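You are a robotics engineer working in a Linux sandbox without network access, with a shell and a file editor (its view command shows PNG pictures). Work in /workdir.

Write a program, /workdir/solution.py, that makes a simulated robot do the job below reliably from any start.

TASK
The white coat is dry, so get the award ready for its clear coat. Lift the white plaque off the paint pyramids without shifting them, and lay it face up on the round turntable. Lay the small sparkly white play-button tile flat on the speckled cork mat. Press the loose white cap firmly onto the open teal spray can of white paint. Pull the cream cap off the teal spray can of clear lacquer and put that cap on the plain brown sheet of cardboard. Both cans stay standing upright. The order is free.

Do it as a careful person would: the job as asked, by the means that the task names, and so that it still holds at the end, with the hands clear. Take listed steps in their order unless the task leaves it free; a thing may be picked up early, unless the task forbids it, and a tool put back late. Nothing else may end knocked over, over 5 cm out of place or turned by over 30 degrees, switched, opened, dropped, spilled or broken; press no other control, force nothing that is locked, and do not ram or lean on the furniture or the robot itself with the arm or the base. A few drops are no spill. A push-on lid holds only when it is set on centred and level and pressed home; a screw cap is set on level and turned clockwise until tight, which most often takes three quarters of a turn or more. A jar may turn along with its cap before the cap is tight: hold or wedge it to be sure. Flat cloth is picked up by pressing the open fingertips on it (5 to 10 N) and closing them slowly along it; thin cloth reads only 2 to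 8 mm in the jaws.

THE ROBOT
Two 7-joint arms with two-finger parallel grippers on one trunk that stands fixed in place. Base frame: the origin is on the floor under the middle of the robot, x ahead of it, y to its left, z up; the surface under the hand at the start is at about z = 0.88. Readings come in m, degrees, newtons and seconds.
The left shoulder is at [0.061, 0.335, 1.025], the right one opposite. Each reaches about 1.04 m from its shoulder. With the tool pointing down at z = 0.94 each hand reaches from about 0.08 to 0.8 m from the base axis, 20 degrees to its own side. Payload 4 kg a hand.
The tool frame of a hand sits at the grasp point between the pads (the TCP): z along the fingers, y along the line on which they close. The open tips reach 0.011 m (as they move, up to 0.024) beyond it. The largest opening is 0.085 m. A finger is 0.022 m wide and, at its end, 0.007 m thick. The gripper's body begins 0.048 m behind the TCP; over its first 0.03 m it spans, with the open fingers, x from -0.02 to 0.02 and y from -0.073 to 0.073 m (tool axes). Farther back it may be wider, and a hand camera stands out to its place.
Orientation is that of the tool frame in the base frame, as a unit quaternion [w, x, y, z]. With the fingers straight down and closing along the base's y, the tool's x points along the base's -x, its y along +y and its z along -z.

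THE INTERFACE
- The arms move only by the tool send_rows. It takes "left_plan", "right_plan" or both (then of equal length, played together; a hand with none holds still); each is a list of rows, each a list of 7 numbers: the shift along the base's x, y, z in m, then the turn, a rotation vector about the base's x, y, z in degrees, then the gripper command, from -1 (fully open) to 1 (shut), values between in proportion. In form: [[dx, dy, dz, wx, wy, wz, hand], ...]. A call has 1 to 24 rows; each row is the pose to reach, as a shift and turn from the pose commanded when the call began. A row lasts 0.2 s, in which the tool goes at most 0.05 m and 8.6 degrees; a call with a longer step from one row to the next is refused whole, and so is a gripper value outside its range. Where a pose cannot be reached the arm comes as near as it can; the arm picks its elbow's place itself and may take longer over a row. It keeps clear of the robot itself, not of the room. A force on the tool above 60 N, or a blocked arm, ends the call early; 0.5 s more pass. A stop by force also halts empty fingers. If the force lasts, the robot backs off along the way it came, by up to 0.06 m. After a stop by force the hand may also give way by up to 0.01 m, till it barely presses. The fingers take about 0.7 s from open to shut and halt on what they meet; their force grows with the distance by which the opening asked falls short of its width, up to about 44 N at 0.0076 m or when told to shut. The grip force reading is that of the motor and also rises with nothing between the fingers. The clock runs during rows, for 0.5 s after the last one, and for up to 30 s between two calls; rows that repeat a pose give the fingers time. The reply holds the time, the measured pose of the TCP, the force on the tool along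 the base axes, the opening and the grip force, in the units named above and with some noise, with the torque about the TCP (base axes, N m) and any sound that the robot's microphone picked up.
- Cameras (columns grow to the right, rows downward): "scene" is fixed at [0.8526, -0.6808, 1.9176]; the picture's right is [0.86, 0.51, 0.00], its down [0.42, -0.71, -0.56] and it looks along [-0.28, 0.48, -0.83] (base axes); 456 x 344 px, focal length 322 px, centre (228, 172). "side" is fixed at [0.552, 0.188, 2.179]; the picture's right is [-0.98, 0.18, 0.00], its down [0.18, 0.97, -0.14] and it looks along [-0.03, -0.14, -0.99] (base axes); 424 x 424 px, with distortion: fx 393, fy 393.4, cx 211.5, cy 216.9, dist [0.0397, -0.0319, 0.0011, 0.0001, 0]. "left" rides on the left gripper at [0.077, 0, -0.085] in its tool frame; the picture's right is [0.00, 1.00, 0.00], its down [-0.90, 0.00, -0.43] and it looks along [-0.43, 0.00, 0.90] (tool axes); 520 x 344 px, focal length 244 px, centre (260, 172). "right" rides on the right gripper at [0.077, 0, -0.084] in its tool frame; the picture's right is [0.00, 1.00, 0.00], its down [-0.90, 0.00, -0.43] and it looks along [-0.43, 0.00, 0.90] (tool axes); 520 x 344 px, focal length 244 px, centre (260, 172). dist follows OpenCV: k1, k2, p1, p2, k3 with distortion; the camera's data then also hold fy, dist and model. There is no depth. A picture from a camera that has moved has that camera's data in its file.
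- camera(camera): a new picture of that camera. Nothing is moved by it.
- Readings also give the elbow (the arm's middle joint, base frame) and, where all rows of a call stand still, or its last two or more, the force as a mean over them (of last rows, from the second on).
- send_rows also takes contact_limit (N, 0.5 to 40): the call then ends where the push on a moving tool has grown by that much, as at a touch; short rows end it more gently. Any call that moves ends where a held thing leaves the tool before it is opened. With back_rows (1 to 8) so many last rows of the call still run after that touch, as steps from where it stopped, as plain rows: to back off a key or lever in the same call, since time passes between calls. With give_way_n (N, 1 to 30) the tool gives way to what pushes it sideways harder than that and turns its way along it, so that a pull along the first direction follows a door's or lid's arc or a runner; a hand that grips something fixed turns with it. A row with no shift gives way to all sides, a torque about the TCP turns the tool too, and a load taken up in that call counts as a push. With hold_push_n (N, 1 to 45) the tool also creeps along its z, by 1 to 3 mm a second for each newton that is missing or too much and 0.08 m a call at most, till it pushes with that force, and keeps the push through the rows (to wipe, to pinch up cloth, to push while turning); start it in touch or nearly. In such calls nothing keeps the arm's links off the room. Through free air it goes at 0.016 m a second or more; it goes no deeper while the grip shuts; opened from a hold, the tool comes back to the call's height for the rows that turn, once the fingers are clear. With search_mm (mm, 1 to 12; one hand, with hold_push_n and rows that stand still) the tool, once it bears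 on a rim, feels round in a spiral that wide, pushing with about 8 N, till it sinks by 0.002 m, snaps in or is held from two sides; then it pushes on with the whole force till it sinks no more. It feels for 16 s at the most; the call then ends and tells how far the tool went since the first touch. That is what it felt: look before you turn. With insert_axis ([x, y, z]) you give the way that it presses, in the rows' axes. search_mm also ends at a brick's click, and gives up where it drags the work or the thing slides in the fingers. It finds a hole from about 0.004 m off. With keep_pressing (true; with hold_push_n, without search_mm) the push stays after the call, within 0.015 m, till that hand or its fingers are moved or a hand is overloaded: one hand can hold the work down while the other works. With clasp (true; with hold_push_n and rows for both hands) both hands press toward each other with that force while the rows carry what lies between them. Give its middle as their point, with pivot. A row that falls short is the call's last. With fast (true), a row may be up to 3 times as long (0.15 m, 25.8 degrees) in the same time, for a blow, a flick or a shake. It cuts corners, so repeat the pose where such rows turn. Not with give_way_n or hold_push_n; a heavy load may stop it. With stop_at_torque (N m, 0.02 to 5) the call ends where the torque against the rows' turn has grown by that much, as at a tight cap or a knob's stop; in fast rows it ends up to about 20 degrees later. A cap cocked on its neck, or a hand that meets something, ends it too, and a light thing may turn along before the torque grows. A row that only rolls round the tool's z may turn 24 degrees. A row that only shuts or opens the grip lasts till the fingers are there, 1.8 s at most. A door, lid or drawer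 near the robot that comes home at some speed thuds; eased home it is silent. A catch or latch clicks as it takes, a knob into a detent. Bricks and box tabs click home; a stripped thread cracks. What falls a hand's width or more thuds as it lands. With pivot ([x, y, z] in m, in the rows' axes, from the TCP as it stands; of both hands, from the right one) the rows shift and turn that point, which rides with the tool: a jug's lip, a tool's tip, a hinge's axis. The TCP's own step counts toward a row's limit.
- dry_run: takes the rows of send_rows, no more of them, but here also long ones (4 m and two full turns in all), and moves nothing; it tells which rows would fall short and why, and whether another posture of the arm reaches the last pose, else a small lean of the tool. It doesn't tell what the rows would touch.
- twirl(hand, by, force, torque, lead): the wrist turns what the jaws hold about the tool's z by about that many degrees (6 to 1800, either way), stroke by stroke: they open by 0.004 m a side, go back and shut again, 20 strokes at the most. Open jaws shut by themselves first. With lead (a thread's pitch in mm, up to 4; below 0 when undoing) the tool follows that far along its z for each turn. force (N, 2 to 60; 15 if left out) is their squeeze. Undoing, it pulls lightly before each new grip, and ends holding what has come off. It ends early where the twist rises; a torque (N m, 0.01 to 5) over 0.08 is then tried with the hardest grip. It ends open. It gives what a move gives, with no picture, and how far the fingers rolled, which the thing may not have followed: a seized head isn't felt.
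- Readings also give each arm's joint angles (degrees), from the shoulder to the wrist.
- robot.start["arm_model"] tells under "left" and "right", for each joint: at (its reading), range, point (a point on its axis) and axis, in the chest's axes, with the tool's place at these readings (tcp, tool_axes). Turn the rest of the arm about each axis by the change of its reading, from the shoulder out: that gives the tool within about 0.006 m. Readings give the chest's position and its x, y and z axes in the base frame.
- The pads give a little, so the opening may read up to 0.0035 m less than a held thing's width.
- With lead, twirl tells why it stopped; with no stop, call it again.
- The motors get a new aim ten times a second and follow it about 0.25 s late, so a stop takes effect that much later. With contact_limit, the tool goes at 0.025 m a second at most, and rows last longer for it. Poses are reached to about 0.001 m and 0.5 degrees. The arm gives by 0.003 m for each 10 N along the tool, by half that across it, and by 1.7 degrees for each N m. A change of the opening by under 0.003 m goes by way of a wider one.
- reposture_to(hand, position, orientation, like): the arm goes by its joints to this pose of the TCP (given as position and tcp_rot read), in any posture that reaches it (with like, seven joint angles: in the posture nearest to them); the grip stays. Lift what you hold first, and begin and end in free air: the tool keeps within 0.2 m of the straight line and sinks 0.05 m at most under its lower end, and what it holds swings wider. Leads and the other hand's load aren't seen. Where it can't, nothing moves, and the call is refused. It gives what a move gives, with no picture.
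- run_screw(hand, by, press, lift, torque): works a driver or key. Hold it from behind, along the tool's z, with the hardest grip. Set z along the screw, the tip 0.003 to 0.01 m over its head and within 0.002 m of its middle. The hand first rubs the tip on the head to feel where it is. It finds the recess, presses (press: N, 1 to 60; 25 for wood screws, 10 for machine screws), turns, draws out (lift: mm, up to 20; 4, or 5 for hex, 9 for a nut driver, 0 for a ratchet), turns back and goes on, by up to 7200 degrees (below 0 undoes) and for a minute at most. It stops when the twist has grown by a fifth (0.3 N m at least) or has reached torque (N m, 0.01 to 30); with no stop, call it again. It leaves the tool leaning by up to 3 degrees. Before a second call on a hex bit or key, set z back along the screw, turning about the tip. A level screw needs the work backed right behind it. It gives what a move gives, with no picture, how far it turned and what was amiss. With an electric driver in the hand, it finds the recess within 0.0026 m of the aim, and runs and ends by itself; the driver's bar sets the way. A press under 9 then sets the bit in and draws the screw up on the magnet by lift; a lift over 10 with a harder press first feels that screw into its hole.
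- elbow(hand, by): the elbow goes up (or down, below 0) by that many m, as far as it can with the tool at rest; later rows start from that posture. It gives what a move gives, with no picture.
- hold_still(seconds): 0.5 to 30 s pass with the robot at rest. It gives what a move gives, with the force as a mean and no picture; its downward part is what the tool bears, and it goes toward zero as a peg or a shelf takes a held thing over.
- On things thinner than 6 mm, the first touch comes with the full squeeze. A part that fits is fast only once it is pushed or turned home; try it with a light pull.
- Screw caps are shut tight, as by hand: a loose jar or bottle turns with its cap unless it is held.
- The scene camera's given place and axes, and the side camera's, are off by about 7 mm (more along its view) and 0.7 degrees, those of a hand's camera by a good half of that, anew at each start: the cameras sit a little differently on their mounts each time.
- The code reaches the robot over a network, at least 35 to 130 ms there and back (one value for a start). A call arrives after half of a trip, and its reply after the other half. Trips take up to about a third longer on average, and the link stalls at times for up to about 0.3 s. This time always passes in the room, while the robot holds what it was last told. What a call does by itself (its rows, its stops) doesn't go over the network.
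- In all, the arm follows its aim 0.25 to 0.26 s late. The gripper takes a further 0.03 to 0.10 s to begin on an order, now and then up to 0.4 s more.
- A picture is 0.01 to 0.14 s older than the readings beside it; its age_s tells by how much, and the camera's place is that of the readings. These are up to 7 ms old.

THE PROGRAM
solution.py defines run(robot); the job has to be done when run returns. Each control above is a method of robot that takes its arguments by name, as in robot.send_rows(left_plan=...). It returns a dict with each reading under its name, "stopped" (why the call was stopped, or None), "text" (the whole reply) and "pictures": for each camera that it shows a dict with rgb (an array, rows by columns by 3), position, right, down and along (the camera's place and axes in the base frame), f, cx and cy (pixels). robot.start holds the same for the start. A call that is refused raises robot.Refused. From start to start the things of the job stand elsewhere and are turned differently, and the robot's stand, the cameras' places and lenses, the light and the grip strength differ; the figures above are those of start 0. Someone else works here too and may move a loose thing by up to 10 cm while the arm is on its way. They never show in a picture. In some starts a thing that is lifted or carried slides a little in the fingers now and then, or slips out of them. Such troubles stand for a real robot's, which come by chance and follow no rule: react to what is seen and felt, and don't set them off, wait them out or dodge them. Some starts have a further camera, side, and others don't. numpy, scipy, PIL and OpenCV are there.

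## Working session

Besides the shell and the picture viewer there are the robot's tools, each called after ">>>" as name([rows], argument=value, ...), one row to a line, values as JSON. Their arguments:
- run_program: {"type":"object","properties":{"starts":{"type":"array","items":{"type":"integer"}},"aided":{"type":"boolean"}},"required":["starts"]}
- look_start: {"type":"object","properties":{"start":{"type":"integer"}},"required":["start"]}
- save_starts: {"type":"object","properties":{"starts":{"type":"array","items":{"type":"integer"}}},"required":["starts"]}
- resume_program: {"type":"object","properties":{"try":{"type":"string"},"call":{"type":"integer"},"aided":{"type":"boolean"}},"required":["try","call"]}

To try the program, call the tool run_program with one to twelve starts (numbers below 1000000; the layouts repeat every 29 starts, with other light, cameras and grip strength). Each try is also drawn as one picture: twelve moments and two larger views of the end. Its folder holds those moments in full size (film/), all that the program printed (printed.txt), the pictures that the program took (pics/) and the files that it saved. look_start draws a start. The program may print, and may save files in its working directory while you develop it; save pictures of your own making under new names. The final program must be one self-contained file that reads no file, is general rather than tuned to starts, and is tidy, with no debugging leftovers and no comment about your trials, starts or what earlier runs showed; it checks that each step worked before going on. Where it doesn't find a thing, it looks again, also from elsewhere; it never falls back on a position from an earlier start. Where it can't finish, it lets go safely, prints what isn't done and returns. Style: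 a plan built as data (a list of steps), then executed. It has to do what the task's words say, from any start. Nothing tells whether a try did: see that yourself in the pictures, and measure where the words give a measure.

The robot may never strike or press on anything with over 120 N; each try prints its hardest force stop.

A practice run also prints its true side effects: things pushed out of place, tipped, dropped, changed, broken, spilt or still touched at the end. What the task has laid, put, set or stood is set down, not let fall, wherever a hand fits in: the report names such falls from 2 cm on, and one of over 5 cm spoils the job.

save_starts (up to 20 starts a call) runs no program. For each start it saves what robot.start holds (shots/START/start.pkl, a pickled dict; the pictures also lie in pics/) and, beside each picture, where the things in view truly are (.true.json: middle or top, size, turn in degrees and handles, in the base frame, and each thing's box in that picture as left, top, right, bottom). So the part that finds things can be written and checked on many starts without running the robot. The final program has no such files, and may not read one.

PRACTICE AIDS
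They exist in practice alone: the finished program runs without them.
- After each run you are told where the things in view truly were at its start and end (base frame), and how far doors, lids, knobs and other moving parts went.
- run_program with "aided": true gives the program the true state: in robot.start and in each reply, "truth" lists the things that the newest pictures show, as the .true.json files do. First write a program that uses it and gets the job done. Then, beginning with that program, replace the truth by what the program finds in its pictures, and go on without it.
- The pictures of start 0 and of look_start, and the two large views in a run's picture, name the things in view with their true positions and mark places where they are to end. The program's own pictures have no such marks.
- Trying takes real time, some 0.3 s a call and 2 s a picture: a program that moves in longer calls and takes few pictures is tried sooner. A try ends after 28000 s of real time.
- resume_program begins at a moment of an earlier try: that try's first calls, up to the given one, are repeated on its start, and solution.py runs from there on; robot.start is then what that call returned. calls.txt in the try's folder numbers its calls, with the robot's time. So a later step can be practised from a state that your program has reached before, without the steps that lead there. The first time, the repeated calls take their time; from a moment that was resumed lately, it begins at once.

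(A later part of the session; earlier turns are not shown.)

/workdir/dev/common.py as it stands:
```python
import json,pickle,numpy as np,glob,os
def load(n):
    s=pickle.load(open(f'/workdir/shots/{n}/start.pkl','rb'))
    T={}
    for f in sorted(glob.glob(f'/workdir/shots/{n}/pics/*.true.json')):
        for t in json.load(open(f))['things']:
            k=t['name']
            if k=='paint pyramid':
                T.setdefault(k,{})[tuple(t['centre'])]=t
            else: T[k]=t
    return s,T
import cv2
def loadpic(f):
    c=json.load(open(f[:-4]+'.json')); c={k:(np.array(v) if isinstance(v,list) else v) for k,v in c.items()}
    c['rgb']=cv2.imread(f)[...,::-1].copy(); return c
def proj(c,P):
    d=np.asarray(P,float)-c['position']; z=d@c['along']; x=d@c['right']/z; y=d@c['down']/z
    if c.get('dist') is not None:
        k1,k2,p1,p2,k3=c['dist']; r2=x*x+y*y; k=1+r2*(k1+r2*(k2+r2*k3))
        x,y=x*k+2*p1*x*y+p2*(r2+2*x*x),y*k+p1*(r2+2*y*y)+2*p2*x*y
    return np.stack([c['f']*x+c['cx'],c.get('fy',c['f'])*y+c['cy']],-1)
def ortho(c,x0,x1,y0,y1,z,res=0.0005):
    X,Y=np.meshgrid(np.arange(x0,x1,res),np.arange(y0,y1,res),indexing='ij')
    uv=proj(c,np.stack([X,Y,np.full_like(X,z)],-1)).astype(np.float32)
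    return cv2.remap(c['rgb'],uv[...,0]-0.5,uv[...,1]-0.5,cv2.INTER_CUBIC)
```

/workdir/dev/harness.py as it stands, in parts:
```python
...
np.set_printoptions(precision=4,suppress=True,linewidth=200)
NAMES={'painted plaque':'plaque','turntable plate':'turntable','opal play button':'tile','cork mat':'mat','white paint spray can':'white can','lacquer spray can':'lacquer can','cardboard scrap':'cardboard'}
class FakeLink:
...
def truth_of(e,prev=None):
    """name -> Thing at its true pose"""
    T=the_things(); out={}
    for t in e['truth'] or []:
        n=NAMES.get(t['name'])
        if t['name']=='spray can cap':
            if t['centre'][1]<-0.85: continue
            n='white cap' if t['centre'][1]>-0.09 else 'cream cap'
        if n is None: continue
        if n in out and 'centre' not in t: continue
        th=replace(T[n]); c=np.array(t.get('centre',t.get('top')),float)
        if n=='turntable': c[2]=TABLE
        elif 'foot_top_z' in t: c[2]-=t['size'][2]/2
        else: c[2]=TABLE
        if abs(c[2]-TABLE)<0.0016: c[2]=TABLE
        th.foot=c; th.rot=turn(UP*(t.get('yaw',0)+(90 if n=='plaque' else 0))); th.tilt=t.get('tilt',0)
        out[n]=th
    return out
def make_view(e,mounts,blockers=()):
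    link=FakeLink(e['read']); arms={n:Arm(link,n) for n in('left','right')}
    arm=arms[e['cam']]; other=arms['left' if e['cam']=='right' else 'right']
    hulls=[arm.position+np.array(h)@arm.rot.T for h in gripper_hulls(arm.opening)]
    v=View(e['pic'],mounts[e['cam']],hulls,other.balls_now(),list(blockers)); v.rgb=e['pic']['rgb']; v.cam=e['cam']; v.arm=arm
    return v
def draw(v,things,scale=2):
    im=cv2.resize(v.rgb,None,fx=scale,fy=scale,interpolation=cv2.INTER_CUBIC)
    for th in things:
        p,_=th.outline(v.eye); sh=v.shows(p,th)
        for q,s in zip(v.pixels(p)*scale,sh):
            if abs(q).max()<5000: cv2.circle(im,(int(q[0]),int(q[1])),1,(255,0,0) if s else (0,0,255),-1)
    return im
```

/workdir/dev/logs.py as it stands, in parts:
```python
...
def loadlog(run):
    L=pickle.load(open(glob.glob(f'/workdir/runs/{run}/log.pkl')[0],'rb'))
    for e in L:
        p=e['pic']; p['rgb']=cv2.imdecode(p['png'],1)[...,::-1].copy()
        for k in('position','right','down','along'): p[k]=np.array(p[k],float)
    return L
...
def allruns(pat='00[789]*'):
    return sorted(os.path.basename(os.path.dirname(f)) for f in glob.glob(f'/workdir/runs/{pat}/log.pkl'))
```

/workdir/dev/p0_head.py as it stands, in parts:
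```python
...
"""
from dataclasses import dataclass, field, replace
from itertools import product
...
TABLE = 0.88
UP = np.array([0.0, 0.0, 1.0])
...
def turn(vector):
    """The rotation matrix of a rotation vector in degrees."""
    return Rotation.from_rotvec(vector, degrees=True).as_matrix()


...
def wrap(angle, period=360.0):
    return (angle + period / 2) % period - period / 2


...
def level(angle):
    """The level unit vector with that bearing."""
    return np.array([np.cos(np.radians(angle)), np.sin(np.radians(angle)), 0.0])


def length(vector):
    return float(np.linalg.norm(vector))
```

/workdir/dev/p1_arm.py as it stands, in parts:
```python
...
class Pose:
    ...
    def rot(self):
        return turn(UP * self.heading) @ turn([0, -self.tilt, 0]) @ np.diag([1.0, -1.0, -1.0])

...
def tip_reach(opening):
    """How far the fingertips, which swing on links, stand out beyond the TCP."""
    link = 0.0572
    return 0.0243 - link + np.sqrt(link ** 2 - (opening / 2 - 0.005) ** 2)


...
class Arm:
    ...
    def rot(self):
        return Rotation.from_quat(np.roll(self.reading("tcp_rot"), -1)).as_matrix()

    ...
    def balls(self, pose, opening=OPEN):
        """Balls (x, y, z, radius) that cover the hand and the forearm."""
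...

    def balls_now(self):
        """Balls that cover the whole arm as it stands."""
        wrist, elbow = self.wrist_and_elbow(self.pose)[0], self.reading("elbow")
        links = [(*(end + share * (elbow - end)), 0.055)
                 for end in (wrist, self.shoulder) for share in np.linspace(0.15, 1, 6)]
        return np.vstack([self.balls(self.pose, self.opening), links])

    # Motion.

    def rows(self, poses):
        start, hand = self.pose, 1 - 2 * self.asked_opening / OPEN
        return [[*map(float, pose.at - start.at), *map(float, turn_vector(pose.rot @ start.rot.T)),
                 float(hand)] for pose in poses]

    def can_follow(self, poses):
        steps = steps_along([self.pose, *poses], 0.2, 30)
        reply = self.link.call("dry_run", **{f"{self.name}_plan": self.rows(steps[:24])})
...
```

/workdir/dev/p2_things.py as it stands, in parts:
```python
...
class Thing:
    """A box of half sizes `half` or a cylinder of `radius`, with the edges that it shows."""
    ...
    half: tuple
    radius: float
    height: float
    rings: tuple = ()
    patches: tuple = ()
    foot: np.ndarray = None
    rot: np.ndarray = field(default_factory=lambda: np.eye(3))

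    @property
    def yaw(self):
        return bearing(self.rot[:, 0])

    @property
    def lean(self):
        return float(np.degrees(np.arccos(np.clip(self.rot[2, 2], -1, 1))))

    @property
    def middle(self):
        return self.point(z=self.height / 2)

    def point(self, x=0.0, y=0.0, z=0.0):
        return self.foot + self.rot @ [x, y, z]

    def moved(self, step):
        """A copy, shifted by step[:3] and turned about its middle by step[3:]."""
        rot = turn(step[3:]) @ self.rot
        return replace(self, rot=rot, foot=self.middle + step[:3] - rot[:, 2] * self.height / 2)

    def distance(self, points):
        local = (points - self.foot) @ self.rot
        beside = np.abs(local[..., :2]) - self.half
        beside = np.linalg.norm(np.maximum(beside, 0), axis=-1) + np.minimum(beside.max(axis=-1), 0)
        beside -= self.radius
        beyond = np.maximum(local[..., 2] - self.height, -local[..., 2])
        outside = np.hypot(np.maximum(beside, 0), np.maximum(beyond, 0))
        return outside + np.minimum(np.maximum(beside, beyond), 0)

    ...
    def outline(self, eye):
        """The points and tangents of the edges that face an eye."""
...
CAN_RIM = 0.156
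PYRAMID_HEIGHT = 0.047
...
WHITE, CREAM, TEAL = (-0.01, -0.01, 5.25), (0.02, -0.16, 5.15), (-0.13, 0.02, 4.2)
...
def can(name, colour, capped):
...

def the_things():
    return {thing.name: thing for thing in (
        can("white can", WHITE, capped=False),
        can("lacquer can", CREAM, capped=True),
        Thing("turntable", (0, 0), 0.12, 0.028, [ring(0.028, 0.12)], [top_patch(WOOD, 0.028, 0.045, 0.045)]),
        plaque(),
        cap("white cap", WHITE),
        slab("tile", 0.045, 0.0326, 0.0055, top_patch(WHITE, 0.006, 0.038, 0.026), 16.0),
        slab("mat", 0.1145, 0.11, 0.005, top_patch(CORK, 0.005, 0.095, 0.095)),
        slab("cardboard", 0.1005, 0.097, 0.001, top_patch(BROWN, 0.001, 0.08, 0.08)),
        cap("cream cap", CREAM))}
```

View /workdir/dev/m.png

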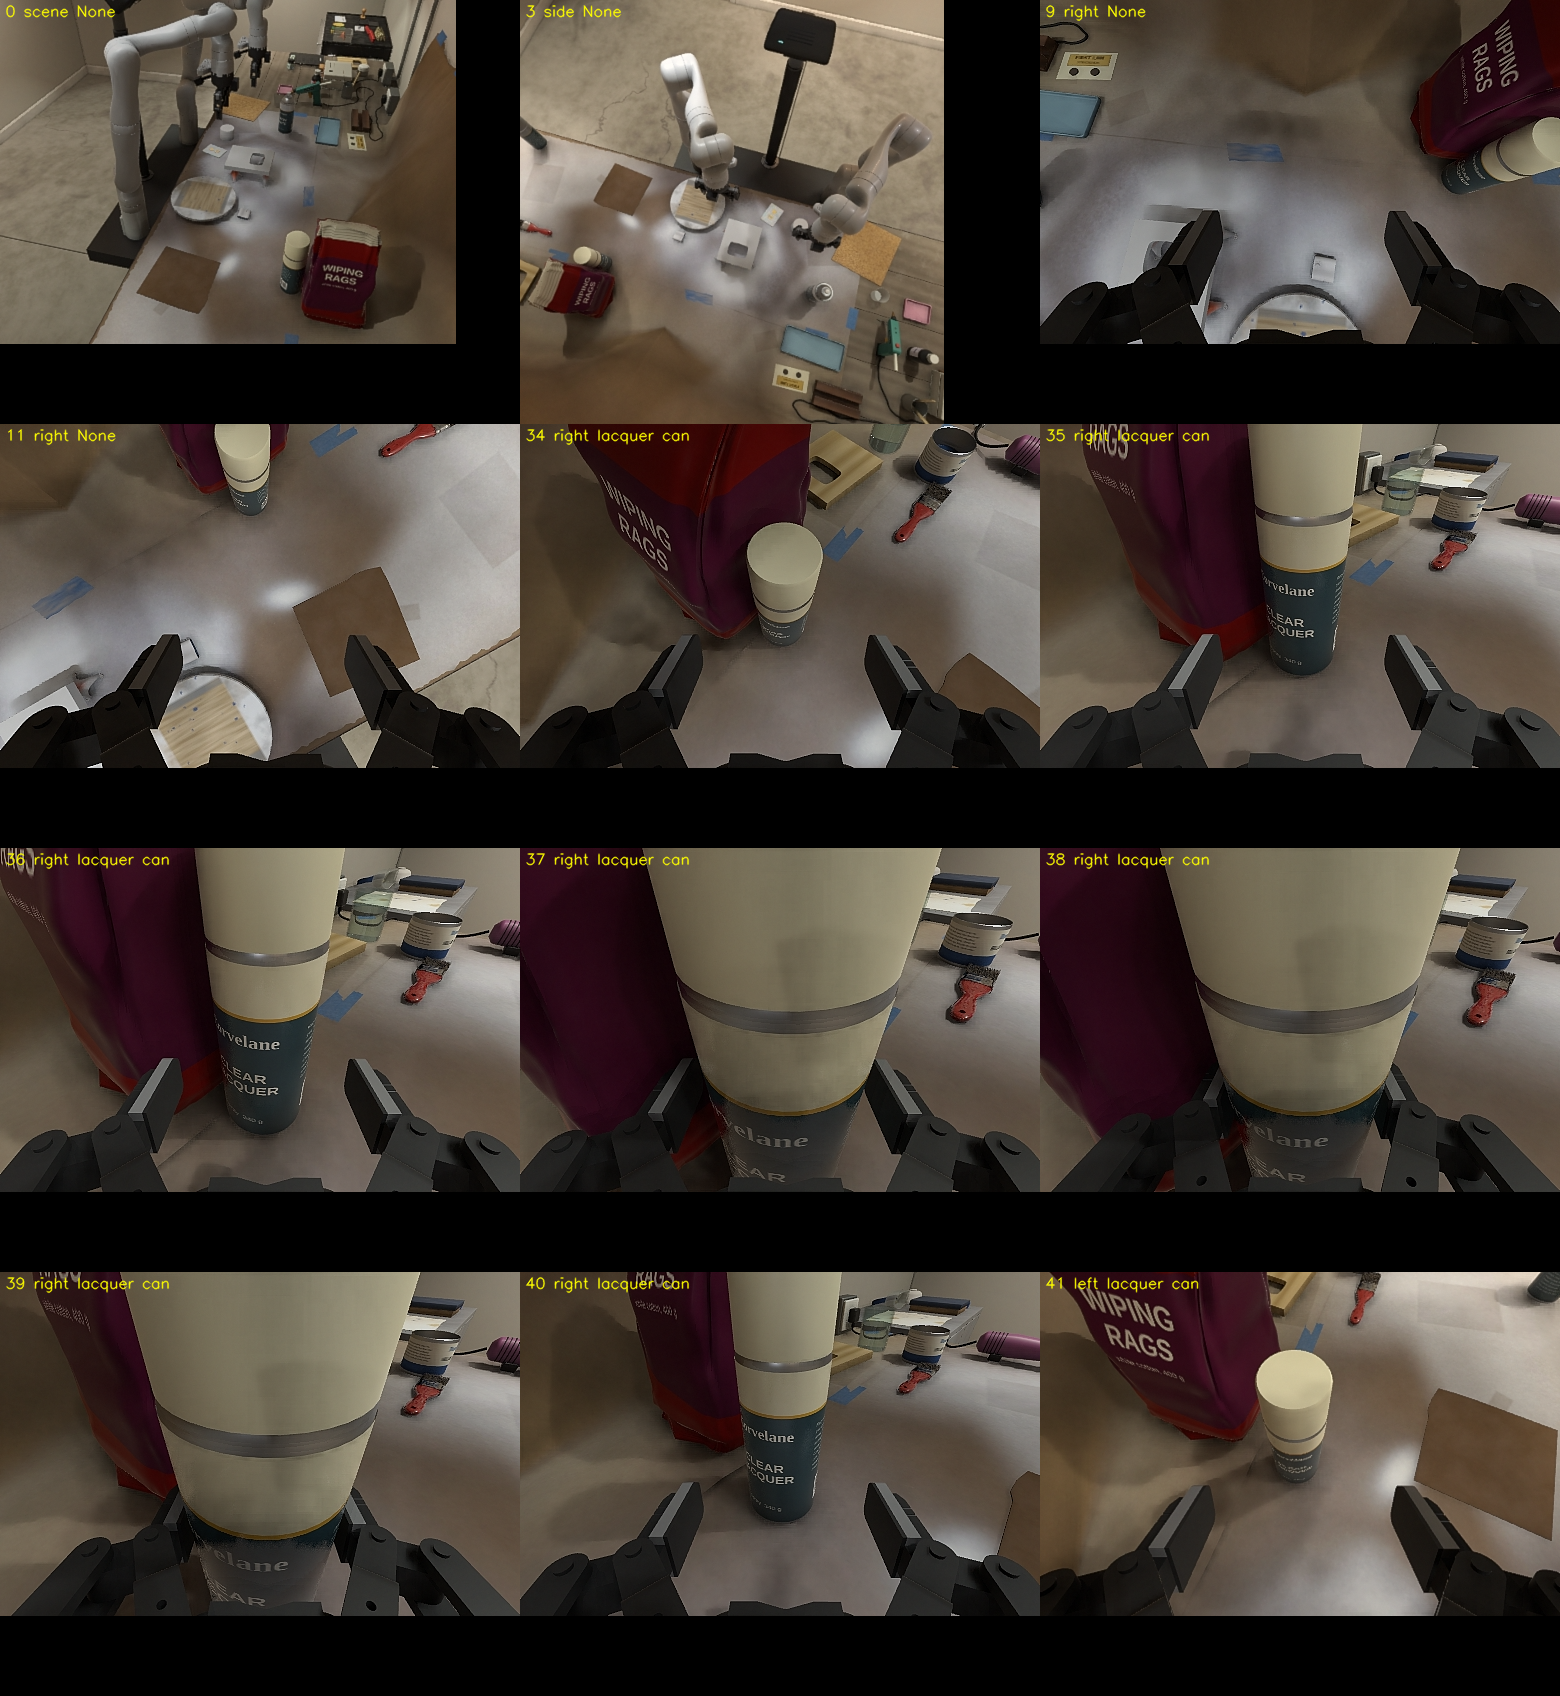

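```bash
cd /workdir/dev; python3 - <<'E'
from common import *
print({T['opal play button']['foot_top_z'][0] for T in (load(n)[1] for n in range(40))})
E
cat > p3_eyes.py <<'E'


# ------------------------------------------------------------------ pictures

def sample(image, pixels):
    """The image at a two-dimensional array of pixel positions."""
    return cv2.remap(image, (pixels - 0.5).astype(np.float32), None, cv2.INTER_LINEAR,
                     borderMode=cv2.BORDER_REPLICATE)


def colour_of(shades):
    red, green, blue = np.moveaxis(shades, -1, 0)
    return np.stack([red - green, blue - green, (red + green + blue) / 3], axis=-1)


@dataclass
class Camera:
    """What is learnt of a hand camera: the step from its given pose, and its colour cast."""
    mount: np.ndarray = field(default_factory=lambda: np.zeros(6))
    cast: np.ndarray = field(default_factory=lambda: np.zeros(3))


class View:
    """A picture from a hand camera, with what is known to hide parts of it."""
    REACH = 22

    def __init__(self, picture, camera, arm, other_arm, blockers):
        self.shades = np.log(np.asarray(picture["rgb"], np.float32) + 16)
        self.given_eye = np.array(picture["position"], float)
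        self.given_axes = np.column_stack([picture[key] for key in ("right", "down", "along")])
        self.focal, self.centre = picture["f"], np.array([picture["cx"], picture["cy"]])
        self.camera, self.blockers = camera, blockers
        self.hulls, self.pads, self.balls = arm.hulls(), pads(arm), other_arm.balls_now()
        self.update()

    def update(self):
        """Take over the camera's newest correction, and mask the gripper."""
        self.eye = self.given_eye + self.given_axes @ self.camera.mount[:3]
        self.axes = self.given_axes @ turn(self.camera.mount[3:])
        self.usable = np.zeros(self.shades.shape[:2], np.uint8)
        self.usable[2:-2, 2:-2] = 255
        for hull in self.hulls:
            corners = cv2.convexHull(self.pixels(hull).astype(np.int32))
            cv2.fillConvexPoly(self.usable, corners, 0)
            cv2.polylines(self.usable, [corners], True, 0, 7)

    def pixels(self, points):
        local = (points - self.eye) @ self.axes
        return self.centre + self.focal * local[..., :2] / np.maximum(local[..., 2:], 1e-3)

    def shows(self, points, name=None):
        """Which points (of the named thing) are in the picture, with nothing known before them."""
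        shown = sample(self.usable, self.pixels(points)[None])[0] > 250
        rays = points[shown] - self.eye
        reach = np.linalg.norm(rays, axis=1, keepdims=True)
        rays /= reach

        def passing(middles, radii):
            along = rays @ (middles - self.eye).T
            near = np.sum((middles - self.eye) ** 2, axis=1) - along ** 2 < radii ** 2
            return along, near & (along > 0) & (along < reach + radii)

        hidden = passing(self.balls[:, :3], self.balls[:, 3] + 0.004)[1].any(axis=1)
        for blocker in self.blockers:
            along, near = passing(blocker.middle[None], blocker.size)
            near = near[:, 0]
            if blocker.name != name and near.any():
                depths = along[near] + np.linspace(-1, 1, 31) * blocker.size
                gaps = blocker.distance(self.eye + rays[near, None] * depths[..., None])
                hidden[near] |= np.any((gaps < 0.002) & (depths < reach[near] - 0.008), axis=1)
        shown[shown] = ~hidden
        return shown

    def colours(self, pixels):
        return colour_of(sample(self.shades, pixels)) - self.camera.cast

    def likeness(self, thing, patch):
        """For each spot of a patch that is in view, how like its colour the picture is there."""
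        points, normals = thing.foot + patch[:, 0] @ thing.rot.T, patch[:, 1] @ thing.rot.T
        toward = self.eye - points
        shown = np.sum(toward * normals, axis=1) > 0.15 * np.linalg.norm(toward, axis=1)
        misses = (self.colours(self.pixels(points)[None])[0] - patch[:, 2]) / (0.07, 0.07, 0.7)
        return np.exp(-0.5 * np.sum(misses ** 2, axis=1))[shown & self.shows(points, thing.name)]

    def edges(self, thing):
        """What the picture shows across a thing's outline.

        For each point in view: how far a step of the thing, and one of the camera, moves it
        across the outline, and the strength and exact place of each edge within REACH pixels.
        """
        points, tangents = thing.outline(self.eye)
        shown = self.shows(points, thing.name) if len(points) else []
        points, tangents = points[shown], tangents[shown]
        if not len(points):
            return *np.zeros((2, 0, 6)), *np.zeros((2, 0, 2 * self.REACH + 1))
        pixels = self.pixels(points)
        slopes = np.dstack([self.pixels(points + step) - pixels for step in 1e-5 * np.eye(3)]) / 1e-5
        along = np.einsum("npk,nk->np", slopes, tangents)
        along /= np.linalg.norm(along, axis=1, keepdims=True)
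        across = along[:, ::-1] * (1, -1)
        offsets = np.arange(-self.REACH - 2, self.REACH + 3)
        lines = pixels[:, None] + offsets[:, None] * across[:, None]
        strips = np.array([sample(self.shades, lines + aside * along[:, None]) for aside in range(-3, 4)])
        mean = strips.mean(axis=0)
        step = np.linalg.norm(mean[:, 2:] - mean[:, :-2], axis=2)
        clutter = np.linalg.norm(strips[2:] - strips[:-2], axis=3).mean(axis=0)[:, 2:-2]
        before, at, after = step[:, :-2], step[:, 1:-1], step[:, 2:]
        sharp = at - minimum_filter1d(step, 7, axis=1)[:, 1:-1]
        peaks = (at >= before) & (at > after) & (sample(self.usable, lines[:, 2:-2]) > 0)
        strength = peaks * sharp / (sharp + clutter + 0.03)
        place = offsets[2:-2] + peaks * (after - before) / np.maximum(4 * at - 2 * (before + after), 1e-6)
        push = np.einsum("npk,np->nk", slopes, across)
        by_thing = np.hstack([push, np.radians(np.cross(points - thing.middle, push))])
        by_camera = -np.hstack([push @ self.axes, np.radians(np.cross(points - self.eye, push)) @ self.axes])
        return by_thing, by_camera, strength, place


# ------------------------------------------------------------ fitting shapes

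def all_edges(thing, views):
    return [np.concatenate(parts) for parts in zip(*(view.edges(thing) for view in views))]


def nearest_edges(strength, place, width):
    """For each point the weight and place of the edge that most likely belongs to it."""
    weights = strength * np.exp(-0.5 * (place / width) ** 2)
    best = np.arange(len(weights)), weights.argmax(axis=1)
    return weights[best], place[best]


def settle(thing, views, freedom):
    """The thing, moved onto the edges near it.  The rows of `freedom` are likely steps."""
    dice, gone = np.random.default_rng(0), np.zeros(len(freedom))
    offsets = np.arange(-2 * View.REACH, 2 * View.REACH + 1) / 2
    for share, width in ((1.0, 2.5), (0.35, 1.5), (0.12, 1.0)):
        by_thing, _, strength, place = all_edges(thing, views)
        fits = np.zeros((len(strength), len(offsets)), np.float32)
        for column in range(strength.shape[1]):
            rows = np.nonzero(strength[:, column] > 0.05)[0]
            spread = np.exp(-0.5 * ((place[rows, column, None] - offsets) / width) ** 2)
            fits[rows] = np.maximum(fits[rows], strength[rows, column, None] * spread)
        fits[:, [0, -1]] = 0
        steps = share * dice.normal(size=(60 * len(freedom) ** 2, len(freedom)))
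        steps[0] = 0
        columns = np.rint(2 * (steps @ freedom @ by_thing.T + View.REACH)).astype(int)
        gains = fits[np.arange(len(fits)), np.clip(columns, 0, len(offsets) - 1)].sum(axis=1)
        step = steps[np.argmax(gains - 0.5 * np.sum((gone + steps) ** 2, axis=1))]
        thing, gone = thing.moved(step @ freedom), gone + step
    for width in (1.5, 1.0):
        by_thing, _, strength, place = all_edges(thing, views)
        weights, offsets = nearest_edges(strength, place, width)
        slopes = by_thing @ freedom.T
        step = np.linalg.solve(slopes.T * weights @ slopes + np.eye(len(freedom)),
                               slopes.T @ (weights * offsets) - gone)
        thing, gone = thing.moved(step @ freedom), gone + step
    return thing


def sliding(thing, shift):
    """Likely steps of a thing that keeps its height and lean."""
    steps = np.diag([shift, shift, 0, 0, 0, np.degrees(shift / thing.size)])
    return steps[[0, 1]] if thing.radius and abs(thing.rot[2, 2]) > 0.999 else steps[[0, 1, 5]]


def rating(thing, views):
    """How well edges and colours bear out a thing's place, from 0 to 1."""
    _, _, strength, place = all_edges(thing, views)
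    edges = nearest_edges(strength, place, 1.5)[0]
    colours = 1.0
    for patch in thing.patches:
        likeness = np.concatenate([view.likeness(thing, patch) for view in views])
        colours = min(colours, (likeness.sum() + 2) / (len(likeness) + 2))
    return edges.sum() / (len(edges) + 10), colours, len(edges) / len(thing.rings[0])


class Chart:
    """The edges that some views show on level planes over a part of the table."""
    CELL, MARGIN = 0.003, 54

    def __init__(self, views, low, high):
        self.views, self.planes = views, {}
        margin = self.CELL * self.MARGIN
        axes = [np.arange(a - margin, b + margin, self.CELL) for a, b in zip(low, high)]
        self.grid = np.stack(np.meshgrid(*axes, [0.0], indexing="ij"), axis=-1)[:, :, 0]

    def plane(self, z):
        """The mean edge in each cell, as a vector at twice the angle of its normal."""
        if z not in self.planes:
            total, count = 0.0, 0.4
            for view in self.views:
                pixels = view.pixels(self.grid + UP * z)
                shades = sample(view.shades, pixels)
                usable = cv2.erode(sample(view.usable, pixels), None) > 250
                x, y = (cv2.Sobel(shades, -1, *order) / 4 for order in ((0, 1), (1, 0)))
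                x, y = (slope - cv2.GaussianBlur(slope, (0, 0), 2.0) for slope in (x, y))
                xx, xy, yy = (np.einsum("ijc,ijc->ij", *pair) for pair in ((x, x), (x, y), (y, y)))
                size = np.sqrt(xx + yy + 1e-9)
                total += usable * (xx - yy + 2j * xy) / (size * (size + 0.1))
                count += usable
            edges = (total / count).astype(np.complex64)
            self.planes[z] = cv2.GaussianBlur(np.dstack([edges.real, edges.imag]), (0, 0), 0.7)
        return self.planes[z]

    def match(self, thing):
        """For each place of the thing's middle, how well its rings lie on edges."""
        edges = np.concatenate(thing.rings)[:, :2] @ thing.rot.T
        points = edges[:, 0] + thing.foot - thing.middle * (1, 1, 0)
        normals = (edges[:, 1, 1] - 1j * edges[:, 1, 0]) ** 2
        cells = np.rint(points[:, :2] / self.CELL).astype(int) + self.MARGIN
        layers, total = np.rint(points[:, 2] / 0.005), 0.0
        for layer in np.unique(layers):
            pattern = np.zeros((2 * self.MARGIN + 1,) * 2, np.complex64)
            np.add.at(pattern, tuple(cells[layers == layer].T), normals[layers == layer])
            pattern = np.dstack([pattern.real, pattern.imag])
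            total += cv2.matchTemplate(self.plane(0.005 * layer), pattern, cv2.TM_CCORR)
        return total / len(points)

    def guesses(self, thing, count):
        """The most likely places and turns of a thing that keeps its height and lean."""
        steps = sliding(thing, 0.007)
        full = 360 if len(thing.rings) > 1 and not thing.radius else 180
        yaws = np.arange(0, full, steps[2, 5]) if len(steps) == 3 else [0.0]
        turned = [thing.moved(np.array([0, 0, 0, 0, 0, yaw])) for yaw in yaws]
        matches = np.array([self.match(each) for each in turned])
        best = matches.max(axis=0)
        peaks = np.argwhere((best == maximum_filter(best, 7)) & (best > 0.06))
        found = []
        for row, column in sorted(peaks, key=lambda cell: -best[tuple(cell)])[:count]:
            each = turned[matches[:, row, column].argmax()]
            shift = self.grid[row + self.MARGIN, column + self.MARGIN] - each.middle * (1, 1, 0)
            found.append(replace(each, foot=each.foot + shift))
        return found


def calibrate_on_pads(views):
    """Find a camera's place from its own finger pads; gives the picture that shows them best."""
    camera, lit = views[0].camera, copy(views[0])
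    lit.shades, lit.hulls = np.max([view.shades for view in views], axis=0), []
    lit.balls, lit.blockers = np.zeros((0, 4)), []
    lit.update()
    freedom = np.pad((lit.axes * (0.003, 0.003, 0.004)).T, ((0, 0), (0, 3)))
    fits = [replace(lit.pads, foot=lit.pads.foot + depth * lit.axes[:, 2])
            for depth in np.linspace(-0.016, 0.016, 5)]
    for _ in range(2):
        fits = [settle(fit, [lit], freedom) for fit in fits]
    best = max(fits, key=lambda fit: rating(fit, [lit]))
    camera.mount[:3] = (lit.pads.foot - best.foot) @ lit.axes
    colours = np.concatenate([colour_of(view.shades)[view.usable > 0] for view in views])
    bright = colours[colours[:, 2] > np.percentile(colours[:, 2], 65)]
    camera.cast[:2] = np.median(bright[:, :2], axis=0)
    for view in (lit, *views):
        view.update()
    return lit


def adjust(things, views, pad_views):
    """Fit the cameras' poses and the things' places to all the views together."""
    cameras = [view.camera for view in pad_views]
    columns = {id(each): slice(6 * k, 6 * k + 6) for k, each in enumerate([*cameras, *things])}
    spreads = np.concatenate([np.tile((0.003, 0.003, 0.007, 0.3, 0.3, 0.3), len(cameras)),
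                              *(sliding(thing, 0.01).sum(axis=0) + 1e-7 for thing in things)])
    sights = [(view, thing, 1.0) for view, thing in product(views, things)]
    sights += [(view, view.pads, 8.0) for view in pad_views]
    for width in (4.0, 3.0, 2.0, 1.5, 1.2, 1.0):
        normal = np.diag(spreads ** -2.0)
        pull = -normal @ np.concatenate([*(camera.mount for camera in cameras), np.zeros(6 * len(things))])
        for view, thing, trust in sights:
            by_thing, by_camera, strength, place = view.edges(thing)
            weights, offsets = nearest_edges(strength, place, width)
            slopes = np.zeros((len(weights), len(spreads)))
            slopes[:, columns[id(view.camera)]] = by_camera
            if id(thing) in columns:
                slopes[:, columns[id(thing)]] = by_thing
            normal += trust * slopes.T * weights @ slopes / width ** 2
            pull += trust * slopes.T @ (weights * offsets) / width ** 2
        step = np.linalg.solve(normal, pull)
        for camera in cameras:
            camera.mount += step[columns[id(camera)]]
        for thing in things:
            thing.place_like(thing.moved(step[columns[id(thing)]]))
        for view in (*views, *pad_views):
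            view.update()
E
python3 - <<'E'
s=open('/workdir/dev/p1_arm.py').read()
s=s.replace('''    # Motion.
''','''    def hulls(self):
        """Sets of points whose convex hulls cover the gripper as it stands."""
        tip, pad = tip_reach(self.opening), self.opening / 2
        cuts = [(0.011, pad, pad + 0.007, tip), (0.011, pad, pad + 0.0135, tip - 0.024),
                (0.013, pad, pad + 0.017, tip - 0.034), (0.017, pad - 0.003, pad + 0.031, tip - 0.045),
                (0.02, 0.006 + pad / 4, 0.066 + pad / 4, -0.06)]
        hulls = [list(product((-0.023, 0.023), (-0.03, 0.03), (-0.0535, -0.07)))]
        for side in (-1, 1):
            faces = [list(product((-x, x), (side * y, side * y_out), (z,))) for x, y, y_out, z in cuts]
            hulls += [near + far for near, far in zip(faces, faces[1:])]
        return [self.position + np.array(hull) @ self.rot.T for hull in hulls]

    # Motion.
''')
open('/workdir/dev/p1_arm.py','w').write(s)
s=open('/workdir/dev/p2_things.py').read()
s=s.replace('''    def point(self, x''','''    @property
    def size(self):
        """The radius of the ball that holds it."""
        return float(np.hypot(length(self.half) + self.radius, self.height / 2))

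    def point(self, x''')
s=s.replace('''    def distance(self''','''    def place_like(self, other):
        self.foot, self.rot = other.foot, other.rot

    def distance(self''')
s=s.replace('''def the_things():''','''def pads(arm):
    """The outline of a hand's finger pads, as its own camera sees them."""
    tip, inner = tip_reach(arm.opening), arm.opening / 2 + 0.00025
    lines = [((0.0084, inner + 0.0015, tip), (0.0084, inner + 0.006, tip), 6),
             ((0.008, inner, tip), (-0.007, inner, tip), 8),
             ((-0.011, inner, tip - 0.005), (-0.011, inner, tip - 0.033), 12),
             ((0.0084, inner + 0.0082, tip - 0.002), (0.0084, inner + 0.0082, tip - 0.009), 5)]
    rows = np.array([(point, np.subtract(b, a), -UP, -UP)
                     for a, b, count in lines for point in np.linspace(a, b, count)])
    return Thing("pads", (0, 0), 0.0, 0.0, [rows, rows * (1, -1, 1)], [], arm.position, arm.rot)


def the_things():''')
open('/workdir/dev/p2_things.py','w').write(s)
s=open('/workdir/dev/p0_head.py').read()
s=s.replace('from dataclasses','from copy import copy\nfrom dataclasses')
open('/workdir/dev/p0_head.py','w').write(s)
s=open('/workdir/dev/harness.py').read()
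a=s.index('def make_view'); b=s.index('def draw')
s=s[:a]+'''def make_view(e,cams,blockers=()):
    link=FakeLink(e['read']); arms={n:Arm(link,n) for n in('left','right')}
    arm=arms[e['cam']]; other=arms['left' if e['cam']=='right' else 'right']
    v=View(e['pic'],cams[e['cam']],arm,other,blockers if isinstance(blockers,list) else list(blockers)); v.rgb=e['pic']['rgb']; v.cam=e['cam']; v.arm=arm
    return v
'''+s[b:].replace("v.shows(p,th)","v.shows(p,th.name)")
open('/workdir/dev/harness.py','w').write(s)
E
cat > t2.py <<'E'
exec(open('harness.py').read())
import sys,time
cv2.setNumThreads(1)
CAL=pickle.load(open('cal.pkl','rb'))
for r in allruns()[int(sys.argv[1])::int(sys.argv[2])]:
    L=loadlog(r); T={}; es=[e for e in L if e['cam'] in('left','right') and e['tag'] is None and('survey' in e['who'] or e['who']=='start')]
    for e in L[:12]: T.update(truth_of(e))
    cams={h:Camera() for h in('left','right')}; B=[]; t0=time.time()
    views=[make_view(e,cams,B) for e in es]
    lit=[calibrate_on_pads([v for v in views if v.cam==h]) for h in cams]; t1=time.time()
    ch=Chart(views,(0.15,-0.9),(0.95,0.8)); F=[]
    for n,th in the_things().items():
        if n=='cream cap': continue
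        th.foot=np.array([0,0,TABLE+(PYRAMID_HEIGHT if n=='plaque' else 0)])
        G=[settle(g,views,sliding(g,0.003)) for g in ch.guesses(th,4)]
        b=max(G,key=lambda g:np.prod(rating(g,views)[:2])); F.append(b)
        if b.height>0.015: B.append(b)
    t2=time.time(); adjust([f for f in F if f.name!='cardboard'],views,lit)
    print(r,'t %.1f %.1f %.1f'%(t1-t0,t2-t1,time.time()-t2),*[(h,((cams[h].mount-CAL[r][h])*[1e3,1e3,1e3,1,1,1]).round(2).tolist(),cams[h].cast[:2].round(2).tolist()) for h in cams])
    print('   ',' | '.join('%s %.1f,%.1f %.0f e%.2f c%.2f'%(f.name[:7],*((f.foot-T[f.name].foot)[:2]*1000),wrap(f.yaw-T[f.name].yaw,90) if not f.radius else 0,*rating(f,views)[:2]) for f in F),flush=True)
    pickle.dump({h:(c.mount,c.cast) for h,c in cams.items()},open(f'cal_{r}.pkl','wb'))
E
export OMP_NUM_THREADS=1 OPENBLAS_NUM_THREADS=1; (python3 t2.py 0 2 > o1.txt 2>&1 & python3 t2.py 1 2 > o2.txt 2>&1; wait); cat o1.txt o2.txt
```

```text
{0.88}
007_start0 t 1.2 38.1 2.2 ('left', [-1.04, 0.11, 0.74, 0.02, 0.08, -0.07], [-0.03, 0.03]) ('right', [0.19, -0.36, -0.11, -0.04, -0.03, 0.0], [0.0, 0.02])
    white c 0.7,0.9 0 e0.69 c0.60 | lacquer 1.4,-0.1 0 e0.73 c0.59 | turntab -0.3,-0.2 0 e0.76 c0.93 | plaque 0.6,0.5 0 e0.66 c0.97 | white c 0.5,0.7 0 e0.74 c0.88 | tile 0.4,0.6 -0 e0.80 c0.77 | mat 0.9,0.4 0 e0.70 c0.89 | cardboa -2.3,-0.6 -1 e0.62 c0.89
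007_start7 t 1.0 39.3 2.3 ('left', [-1.43, 0.14, 0.51, 0.04, 0.15, 0.15], [-0.02, 0.01]) ('right', [-0.39, 0.76, -0.76, 0.1, -0.01, -0.01], [0.0, -0.01])
    white c 0.5,1.3 0 e0.70 c0.59 | lacquer -0.9,-0.2 0 e0.72 c0.59 | turntab -0.9,0.6 0 e0.78 c0.92 | plaque -0.1,0.9 -0 e0.71 c0.94 | white c -0.2,0.8 0 e0.71 c0.88 | tile -0.3,0.8 0 e0.83 c0.74 | mat 8.6,-1008.1 -20 e0.53 c0.32 | cardboa -1.7,4.4 -2 e0.66 c0.90
008_start14 t 1.0 38.3 2.2 ('left', [0.74, 0.98, 0.47, 0.1, -0.09, 0.04], [-0.03, 0.03]) ('right', [0.64, -0.29, 0.18, -0.01, -0.1, -0.13], [-0.02, 0.02])
    white c -0.8,0.6 0 e0.63 c0.41 | lacquer 0.9,0.3 0 e0.71 c0.66 | turntab -0.4,-0.2 0 e0.77 c0.93 | plaque -0.3,0.6 0 e0.66 c0.96 | white c -0.8,0.2 0 e0.73 c0.82 | tile -0.8,-0.0 0 e0.80 c0.73 | mat -2.4,0.4 0 e0.71 c0.93 | cardboa 2.9,-0.9 -1 e0.67 c0.96
008_start17 t 1.0 28.2 1.6 ('left', [0.19, 1.7, 0.44, 0.2, -0.05, 0.04], [0.03, 0.0]) ('right', [0.31, 0.83, -0.28, 0.12, -0.04, 0.01], [0.04, -0.02])
    white c -0.2,1.2 0 e0.64 c0.55 | lacquer -0.1,-0.5 0 e0.69 c0.56 | turntab -0.1,0.5 0 e0.77 c0.90 | plaque 0.1,0.9 0 e0.69 c0.98 | white c -0.5,0.7 0 e0.68 c0.79 | tile -0.7,0.7 0 e0.80 c0.74 | mat -0.4,0.9 0 e0.67 c0.94 | cardboa 2.4,1.3 -1 e0.69 c0.96
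008_start26 t 0.9 34.2 2.2 ('left', [-0.37, 1.89, 0.46, 0.2, 0.07, 0.08], [0.0, -0.02]) ('right', [-0.03, 0.74, 0.03, 0.07, -0.0, -0.09], [-0.01, -0.01])
    white c -0.1,0.6 0 e0.68 c0.55 | lacquer 0.4,-1.5 0 e0.66 c0.58 | turntab -1.1,-1.0 0 e0.76 c0.94 | plaque -0.4,-0.2 0 e0.65 c0.97 | white c -0.7,0.6 0 e0.73 c0.91 | tile -0.6,0.1 0 e0.79 c0.74 | mat -0.4,0.0 -0 e0.68 c0.84 | cardboa -0.7,-0.4 -2 e0.70 c0.95
008_start3 t 1.0 36.2 2.4 ('left', [0.88, 1.33, 0.48, 0.1, -0.07, 0.03], [0.02, -0.01]) ('right', [0.53, 0.46, 0.0, 0.05, -0.06, -0.15], [-0.01, -0.01])
    white c -1.1,0.7 0 e0.67 c0.55 | lacquer 0.9,-0.0 0 e0.69 c0.56 | turntab -0.6,-0.7 0 e0.78 c0.93 | plaque -0.3,0.3 0 e0.68 c0.96 | white c -0.9,0.1 0 e0.75 c0.79 | tile -0.8,0.3 0 e0.75 c0.75 | mat -1.1,-0.7 0 e0.68 c0.84 | cardboa 2.9,0.1 -2 e0.69 c0.94
008_start41 t 1.0 34.8 2.4 ('left', [1.42, -0.83, 0.19, -0.07, -0.14, -0.05], [0.03, 0.0]) ('right', [0.32, -0.78, 0.12, -0.09, -0.05, 0.04], [0.06, -0.02])
    white c 1.1,-0.0 0 e0.67 c0.63 | lacquer 1.2,0.3 0 e0.72 c0.62 | turntab 0.2,-0.0 0 e0.76 c0.93 | plaque 0.7,0.1 0 e0.68 c0.98 | white c 0.0,-0.6 0 e0.72 c0.88 | tile 0.4,-0.4 -0 e0.82 c0.77 | mat 0.2,-0.9 0 e0.71 c0.89 | cardboa 0.6,2.9 -1 e0.50 c0.93
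007_start12 t 1.0 39.6 2.0 ('left', [-0.07, 0.89, 0.63, 0.11, -0.03, -0.11], [0.0, 0.0]) ('right', [0.94, -0.39, -0.25, -0.05, -0.14, 0.05], [-0.02, 0.01])
    white c 2.0,1.1 0 e0.68 c0.55 | lacquer 1.8,0.2 0 e0.71 c0.60 | turntab 0.2,-0.0 0 e0.75 c0.92 | plaque 1.0,0.9 0 e0.68 c0.95 | white c -0.1,0.7 0 e0.73 c0.92 | tile 0.3,0.4 -0 e0.81 c0.78 | mat -0.1,0.9 0 e0.71 c0.80 | cardboa 1.7,-1.7 -2 e0.67 c0.89
007_start9 t 1.0 39.3 2.4 ('left', [-1.41, -0.22, 0.28, 0.0, 0.11, -0.06], [0.04, -0.04]) ('right', [0.22, 0.03, -0.25, 0.02, -0.02, 0.1], [0.01, -0.01])
    white c 1.0,1.1 0 e0.68 c0.53 | lacquer -0.1,-1.9 0 e0.68 c0.48 | turntab -0.2,0.1 0 e0.74 c0.88 | plaque 0.6,0.7 -0 e0.69 c0.98 | white c 0.3,0.9 0 e0.70 c0.70 | tile 0.4,0.8 0 e0.76 c0.68 | mat 0.3,0.5 0 e0.69 c0.48 | cardboa -1.8,-3.1 -1 e0.55 c0.70
008_start15 t 1.3 36.1 2.5 ('left', [-0.74, 0.44, 0.22, 0.06, 0.07, 0.01], [-0.02, 0.01]) ('right', [0.21, 0.63, -0.17, 0.08, -0.04, 0.01], [-0.02, 0.0])
    white c 0.3,0.5 0 e0.69 c0.59 | lacquer 0.6,-0.4 0 e0.72 c0.61 | turntab -0.7,-0.2 0 e0.80 c0.93 | plaque 0.0,0.4 0 e0.68 c0.94 | white c -0.3,0.5 0 e0.73 c0.77 | tile -0.3,0.4 -0 e0.79 c0.70 | mat 0.6,-0.1 0 e0.71 c0.75 | cardboa 0.0,-2.1 -1 e0.63 c0.76
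008_start23 t 0.9 27.7 1.5 ('left', [-0.17, -1.43, -0.51, -0.19, 0.02, 0.01], [-0.01, 0.0]) ('right', [-0.58, -0.4, -0.13, -0.02, 0.04, -0.03], [0.05, -0.01])
    white c 0.4,-0.5 0 e0.67 c0.60 | lacquer -0.1,-1.3 0 e0.70 c0.51 | turntab -0.4,-0.3 0 e0.79 c0.94 | plaque 0.1,-0.0 0 e0.64 c0.97 | white c -0.4,-0.4 0 e0.73 c0.82 | tile -0.2,-0.4 -0 e0.80 c0.71 | mat 0.4,-0.9 0 e0.70 c0.88 | cardboa -1.3,2.3 -2 e0.69 c0.90
008_start28 t 0.8 33.4 1.8 ('left', [-0.98, -0.98, 0.41, -0.13, 0.12, -0.0], [0.0, 0.0]) ('right', [-1.71, 0.96, 5.33, 0.16, -0.01, 0.14], [0.0, 0.01])
    white c 0.5,0.0 0 e0.67 c0.51 | lacquer 0.8,-0.1 0 e0.67 c0.54 | turntab -0.2,0.3 0 e0.80 c0.93 | plaque 0.5,0.3 -0 e0.69 c0.97 | white c 0.0,-0.0 0 e0.73 c0.79 | tile 0.4,0.2 0 e0.82 c0.71 | mat 0.6,-1.4 0 e0.71 c0.83 | cardboa 3.2,-1.5 -1 e0.59 c0.87
008_start36 t 1.1 28.9 2.1 ('left', [0.8, 1.44, 0.23, 0.18, -0.08, 0.02], [-0.02, 0.04]) ('right', [0.38, -0.07, -0.25, -0.02, -0.01, -0.12], [-0.01, 0.06])
    white c -1.3,0.3 0 e0.68 c0.61 | lacquer 0.1,-1.9 0 e0.67 c0.51 | turntab -0.6,-1.0 0 e0.77 c0.94 | plaque -0.3,-0.4 0 e0.69 c0.96 | white c -0.9,-0.5 0 e0.72 c0.77 | tile -0.8,-0.6 0 e0.83 c0.72 | mat -0.5,-2.8 1 e0.70 c0.89 | cardboa 0.4,1.6 -1 e0.66 c0.95
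008_start8 t 1.1 35.9 1.9 ('left', [-1.08, 1.15, 0.22, 0.16, 0.13, 0.13], [0.0, 0.0]) ('right', [-0.22, 0.66, 0.17, 0.03, 0.02, -0.07], [-0.0, -0.01])
    white c -0.3,0.3 0 e0.66 c0.56 | lacquer 0.7,-0.3 0 e0.64 c0.58 | turntab -1.5,-0.8 0 e0.78 c0.94 | plaque -0.7,-0.5 0 e0.62 c0.96 | white c -0.7,0.4 0 e0.72 c0.86 | tile -0.7,-0.2 1 e0.80 c0.75 | mat -0.9,0.2 -0 e0.73 c0.93 | cardboa -2.1,0.7 -2 e0.67 c0.92
```

```bash
cd /workdir/dev; python3 - <<'E'
s=open('p3_eyes.py').read()
a=s.index('def rating('); b=s.index('class Chart')
s=s[:a]+'''def colour_rating(thing, views):
    patches = [np.concatenate([view.likeness(thing, patch) for view in views]) for patch in thing.patches]
    return min([1.0] + [(likeness.sum() + 2) / (len(likeness) + 3) for likeness in patches])


def edge_rating(thing, views):
    _, _, strength, place = all_edges(thing, views)
    return nearest_edges(strength, place, 1.5)[0].sum() / (len(strength) + 10)


def rating(thing, views):
    """How well edges and colours bear out a thing's place, from 0 to 1."""
    return edge_rating(thing, views) * min(colour_rating(thing, views) / 0.5, 1.0)


'''+s[b:]
s=s.replace('''        for row, column in sorted(peaks, key=lambda cell: -best[tuple(cell)])[:count]:''','''        for row, column in sorted(peaks, key=lambda cell: -best[tuple(cell)])[:8 * count]:''')
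s=s.replace('''            found.append(replace(each, foot=each.foot + shift))
        return found
''','''            each = replace(each, foot=each.foot + shift)
            found.append((best[row, column] * colour_rating(each, self.views), each))
        return [each for _, each in sorted(found, key=lambda pair: -pair[0])[:count]]
''')
open('p3_eyes.py','w').write(s)
E
cat > t3.py <<'E'
exec(open('harness.py').read())
import sys,time
cv2.setNumThreads(1)
rng=np.random.default_rng(1)
for r in allruns()[int(sys.argv[1])::int(sys.argv[2])]:
    L=loadlog(r); cams={h:Camera(*c) for h,c in pickle.load(open(f'cal_{r}.pkl','rb')).items()}
    for i,e in enumerate(L):
        n=e['tag']
        if n is None or e['cam'] not in cams or not e['who'].startswith('take<look<look'): continue
        T=truth_of(e)
        if n not in T or T[n].tilt>2: continue
        for c,k,col in(('white can','white cap',WHITE),('lacquer can','cream cap',CREAM)):
            if c in T:
                on=k in T and length(T[k].foot-T[c].point(z=CAN_RIM))<0.004
                t=can(c,col,on or (c=='lacquer can' and k not in T)); t.place_like(T[c]); T[c]=t
                if on and n!=k: del T[k]
        B=[t for t in T.values() if t.height>0.004 and t.name!='mat' and not(n=='cream cap' and t.name=='lacquer can')]
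        v=make_view(e,cams,B); th=T[n]; t0=time.time()
        a=settle(th.moved(np.r_[rng.normal(size=2)*0.0015,0,0,0,rng.normal()*0.7]),[v],sliding(th,0.003)); t1=time.time()
        c=th.middle[:2]+0.07*level(rng.uniform(0,360))[:2]; ch=Chart([v],c-0.13,c+0.13)
        G=[settle(g,[v],sliding(g,0.003)) for g in ch.guesses(th,4)]
        R=[(rating(g,[v]),length(g.foot-th.foot)*1000) for g in G]
        good=max([x for x in R if x[1]<6],default=(0,0)); bad=max([x for x in R if x[1]>=6],default=(0,0))
        print(r[4:],i,n.replace(' ','_'),e['who'].split('<')[3],'%.1f %.2f %.2f %.2f good %.2f %.1f bad %.2f %.0f t %.1f %.1f'%(length(a.foot-th.foot)*1000,rating(a,[v]),edge_rating(a,[v]),colour_rating(a,[v]),*good,*bad,t1-t0,time.time()-t1),flush=True)
E
export OMP_NUM_THREADS=1 OPENBLAS_NUM_THREADS=1; (python3 t3.py 0 2 > o1.txt 2>&1 & python3 t3.py 1 2 > o2.txt 2>&1; wait); cat o1.txt o2.txt > o.txt; cat > s3.py <<'E'
import numpy as np,collections
D=collections.defaultdict(list)
for l in open('o.txt'):
    w=l.split()
    try: D[w[2],w[3]].append([float(w[k]) for k in(4,5,6,7,9,10,12,13,15,16)]+[w[0]+':'+w[1]])
    except Exception: print(l.rstrip())
for k,v in sorted(D.items()):
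    a=np.array([x[:-1] for x in v]); print('%-24s n%2d err med %.1f max %.1f | rate min %.2f med %.2f (e %.2f c %.2f) | chart min %.2f | bad max %.2f med %.2f | t %.1f'%(' '.join(k),len(a),np.median(a[:,0]),a[:,0].max(),a[:,1].min(),np.median(a[:,1]),a[:,2].min(),a[:,3].min(),a[:,4].min(),a[:,6].max(),np.median(a[:,6]),a[:,9].mean()),v[a[:,1].argmin()][-1],v[a[:,6].argmax()][-1])
E
python3 s3.py
```

```text
cardboard carry          n 3 err med 2.6 max 3.4 | rate min 0.46 med 0.55 (e 0.46 c 0.86) | chart min 0.46 | bad max 0.38 med 0.33 | t 1.0 start36:44 start14:44
cream_cap lay            n 3 err med 0.8 max 1.2 | rate min 0.51 med 0.58 (e 0.51 c 0.55) | chart min 0.52 | bad max 0.16 med 0.09 | t 0.4 start14:45 start36:45
cream_cap take           n18 err med 0.8 max 2.1 | rate min 0.55 med 0.61 (e 0.55 c 0.67) | chart min 0.56 | bad max 0.32 med 0.21 | t 0.4 start0:38 start36:39
lacquer_can shift_can    n 4 err med 1.4 max 1.9 | rate min 0.61 med 0.61 (e 0.61 c 0.47) | chart min 0.61 | bad max 0.28 med 0.23 | t 0.8 start9:40 start9:40
lacquer_can take         n42 err med 1.4 max 3.1 | rate min 0.27 med 0.59 (e 0.51 c 0.21) | chart min 0.27 | bad max 0.32 med 0.23 | t 0.7 start9:41 start9:42
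mat carry                n10 err med 1.5 max 2.3 | rate min 0.46 med 0.59 (e 0.46 c 0.47) | chart min 0.45 | bad max 0.59 med 0.53 | t 1.1 start28:32 start23:32
plaque lay               n14 err med 0.6 max 1.5 | rate min 0.67 med 0.72 (e 0.67 c 0.91) | chart min 0.67 | bad max 0.52 med 0.51 | t 2.6 start26:18 start14:18
plaque take              n28 err med 0.5 max 1.1 | rate min 0.59 med 0.68 (e 0.59 c 0.89) | chart min 0.60 | bad max 0.49 med 0.46 | t 2.4 start8:12 start14:12
tile lay                 n10 err med 1.4 max 2.1 | rate min 0.55 med 0.74 (e 0.69 c 0.36) | chart min 0.55 | bad max 0.53 med 0.42 | t 0.6 start3:33 start36:33
tile take                n29 err med 1.1 max 1.8 | rate min 0.55 med 0.71 (e 0.70 c 0.39) | chart min 0.56 | bad max 0.59 med 0.37 | t 0.7 start26:27 start28:28
turntable carry          n14 err med 0.7 max 2.3 | rate min 0.44 med 0.49 (e 0.44 c 0.67) | chart min 0.00 | bad max 0.24 med 0.20 | t 0.2 start28:17 start0:17
white_can carry          n13 err med 1.4 max 2.0 | rate min 0.60 med 0.64 (e 0.60 c 0.67) | chart min 0.61 | bad max 0.32 med 0.10 | t 0.6 start36:24 start28:24
white_can press_cap_on   n13 err med 1.4 max 2.4 | rate min 0.53 med 0.62 (e 0.53 c 0.67) | chart min 0.00 | bad max 0.41 med 0.21 | t 0.6 start14:26 start7:26
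white_cap take           n28 err med 1.4 max 2.1 | rate min 0.56 med 0.62 (e 0.56 c 0.67) | chart min 0.56 | bad max 0.35 med 0.27 | t 0.5 start15:20 start14:20
```

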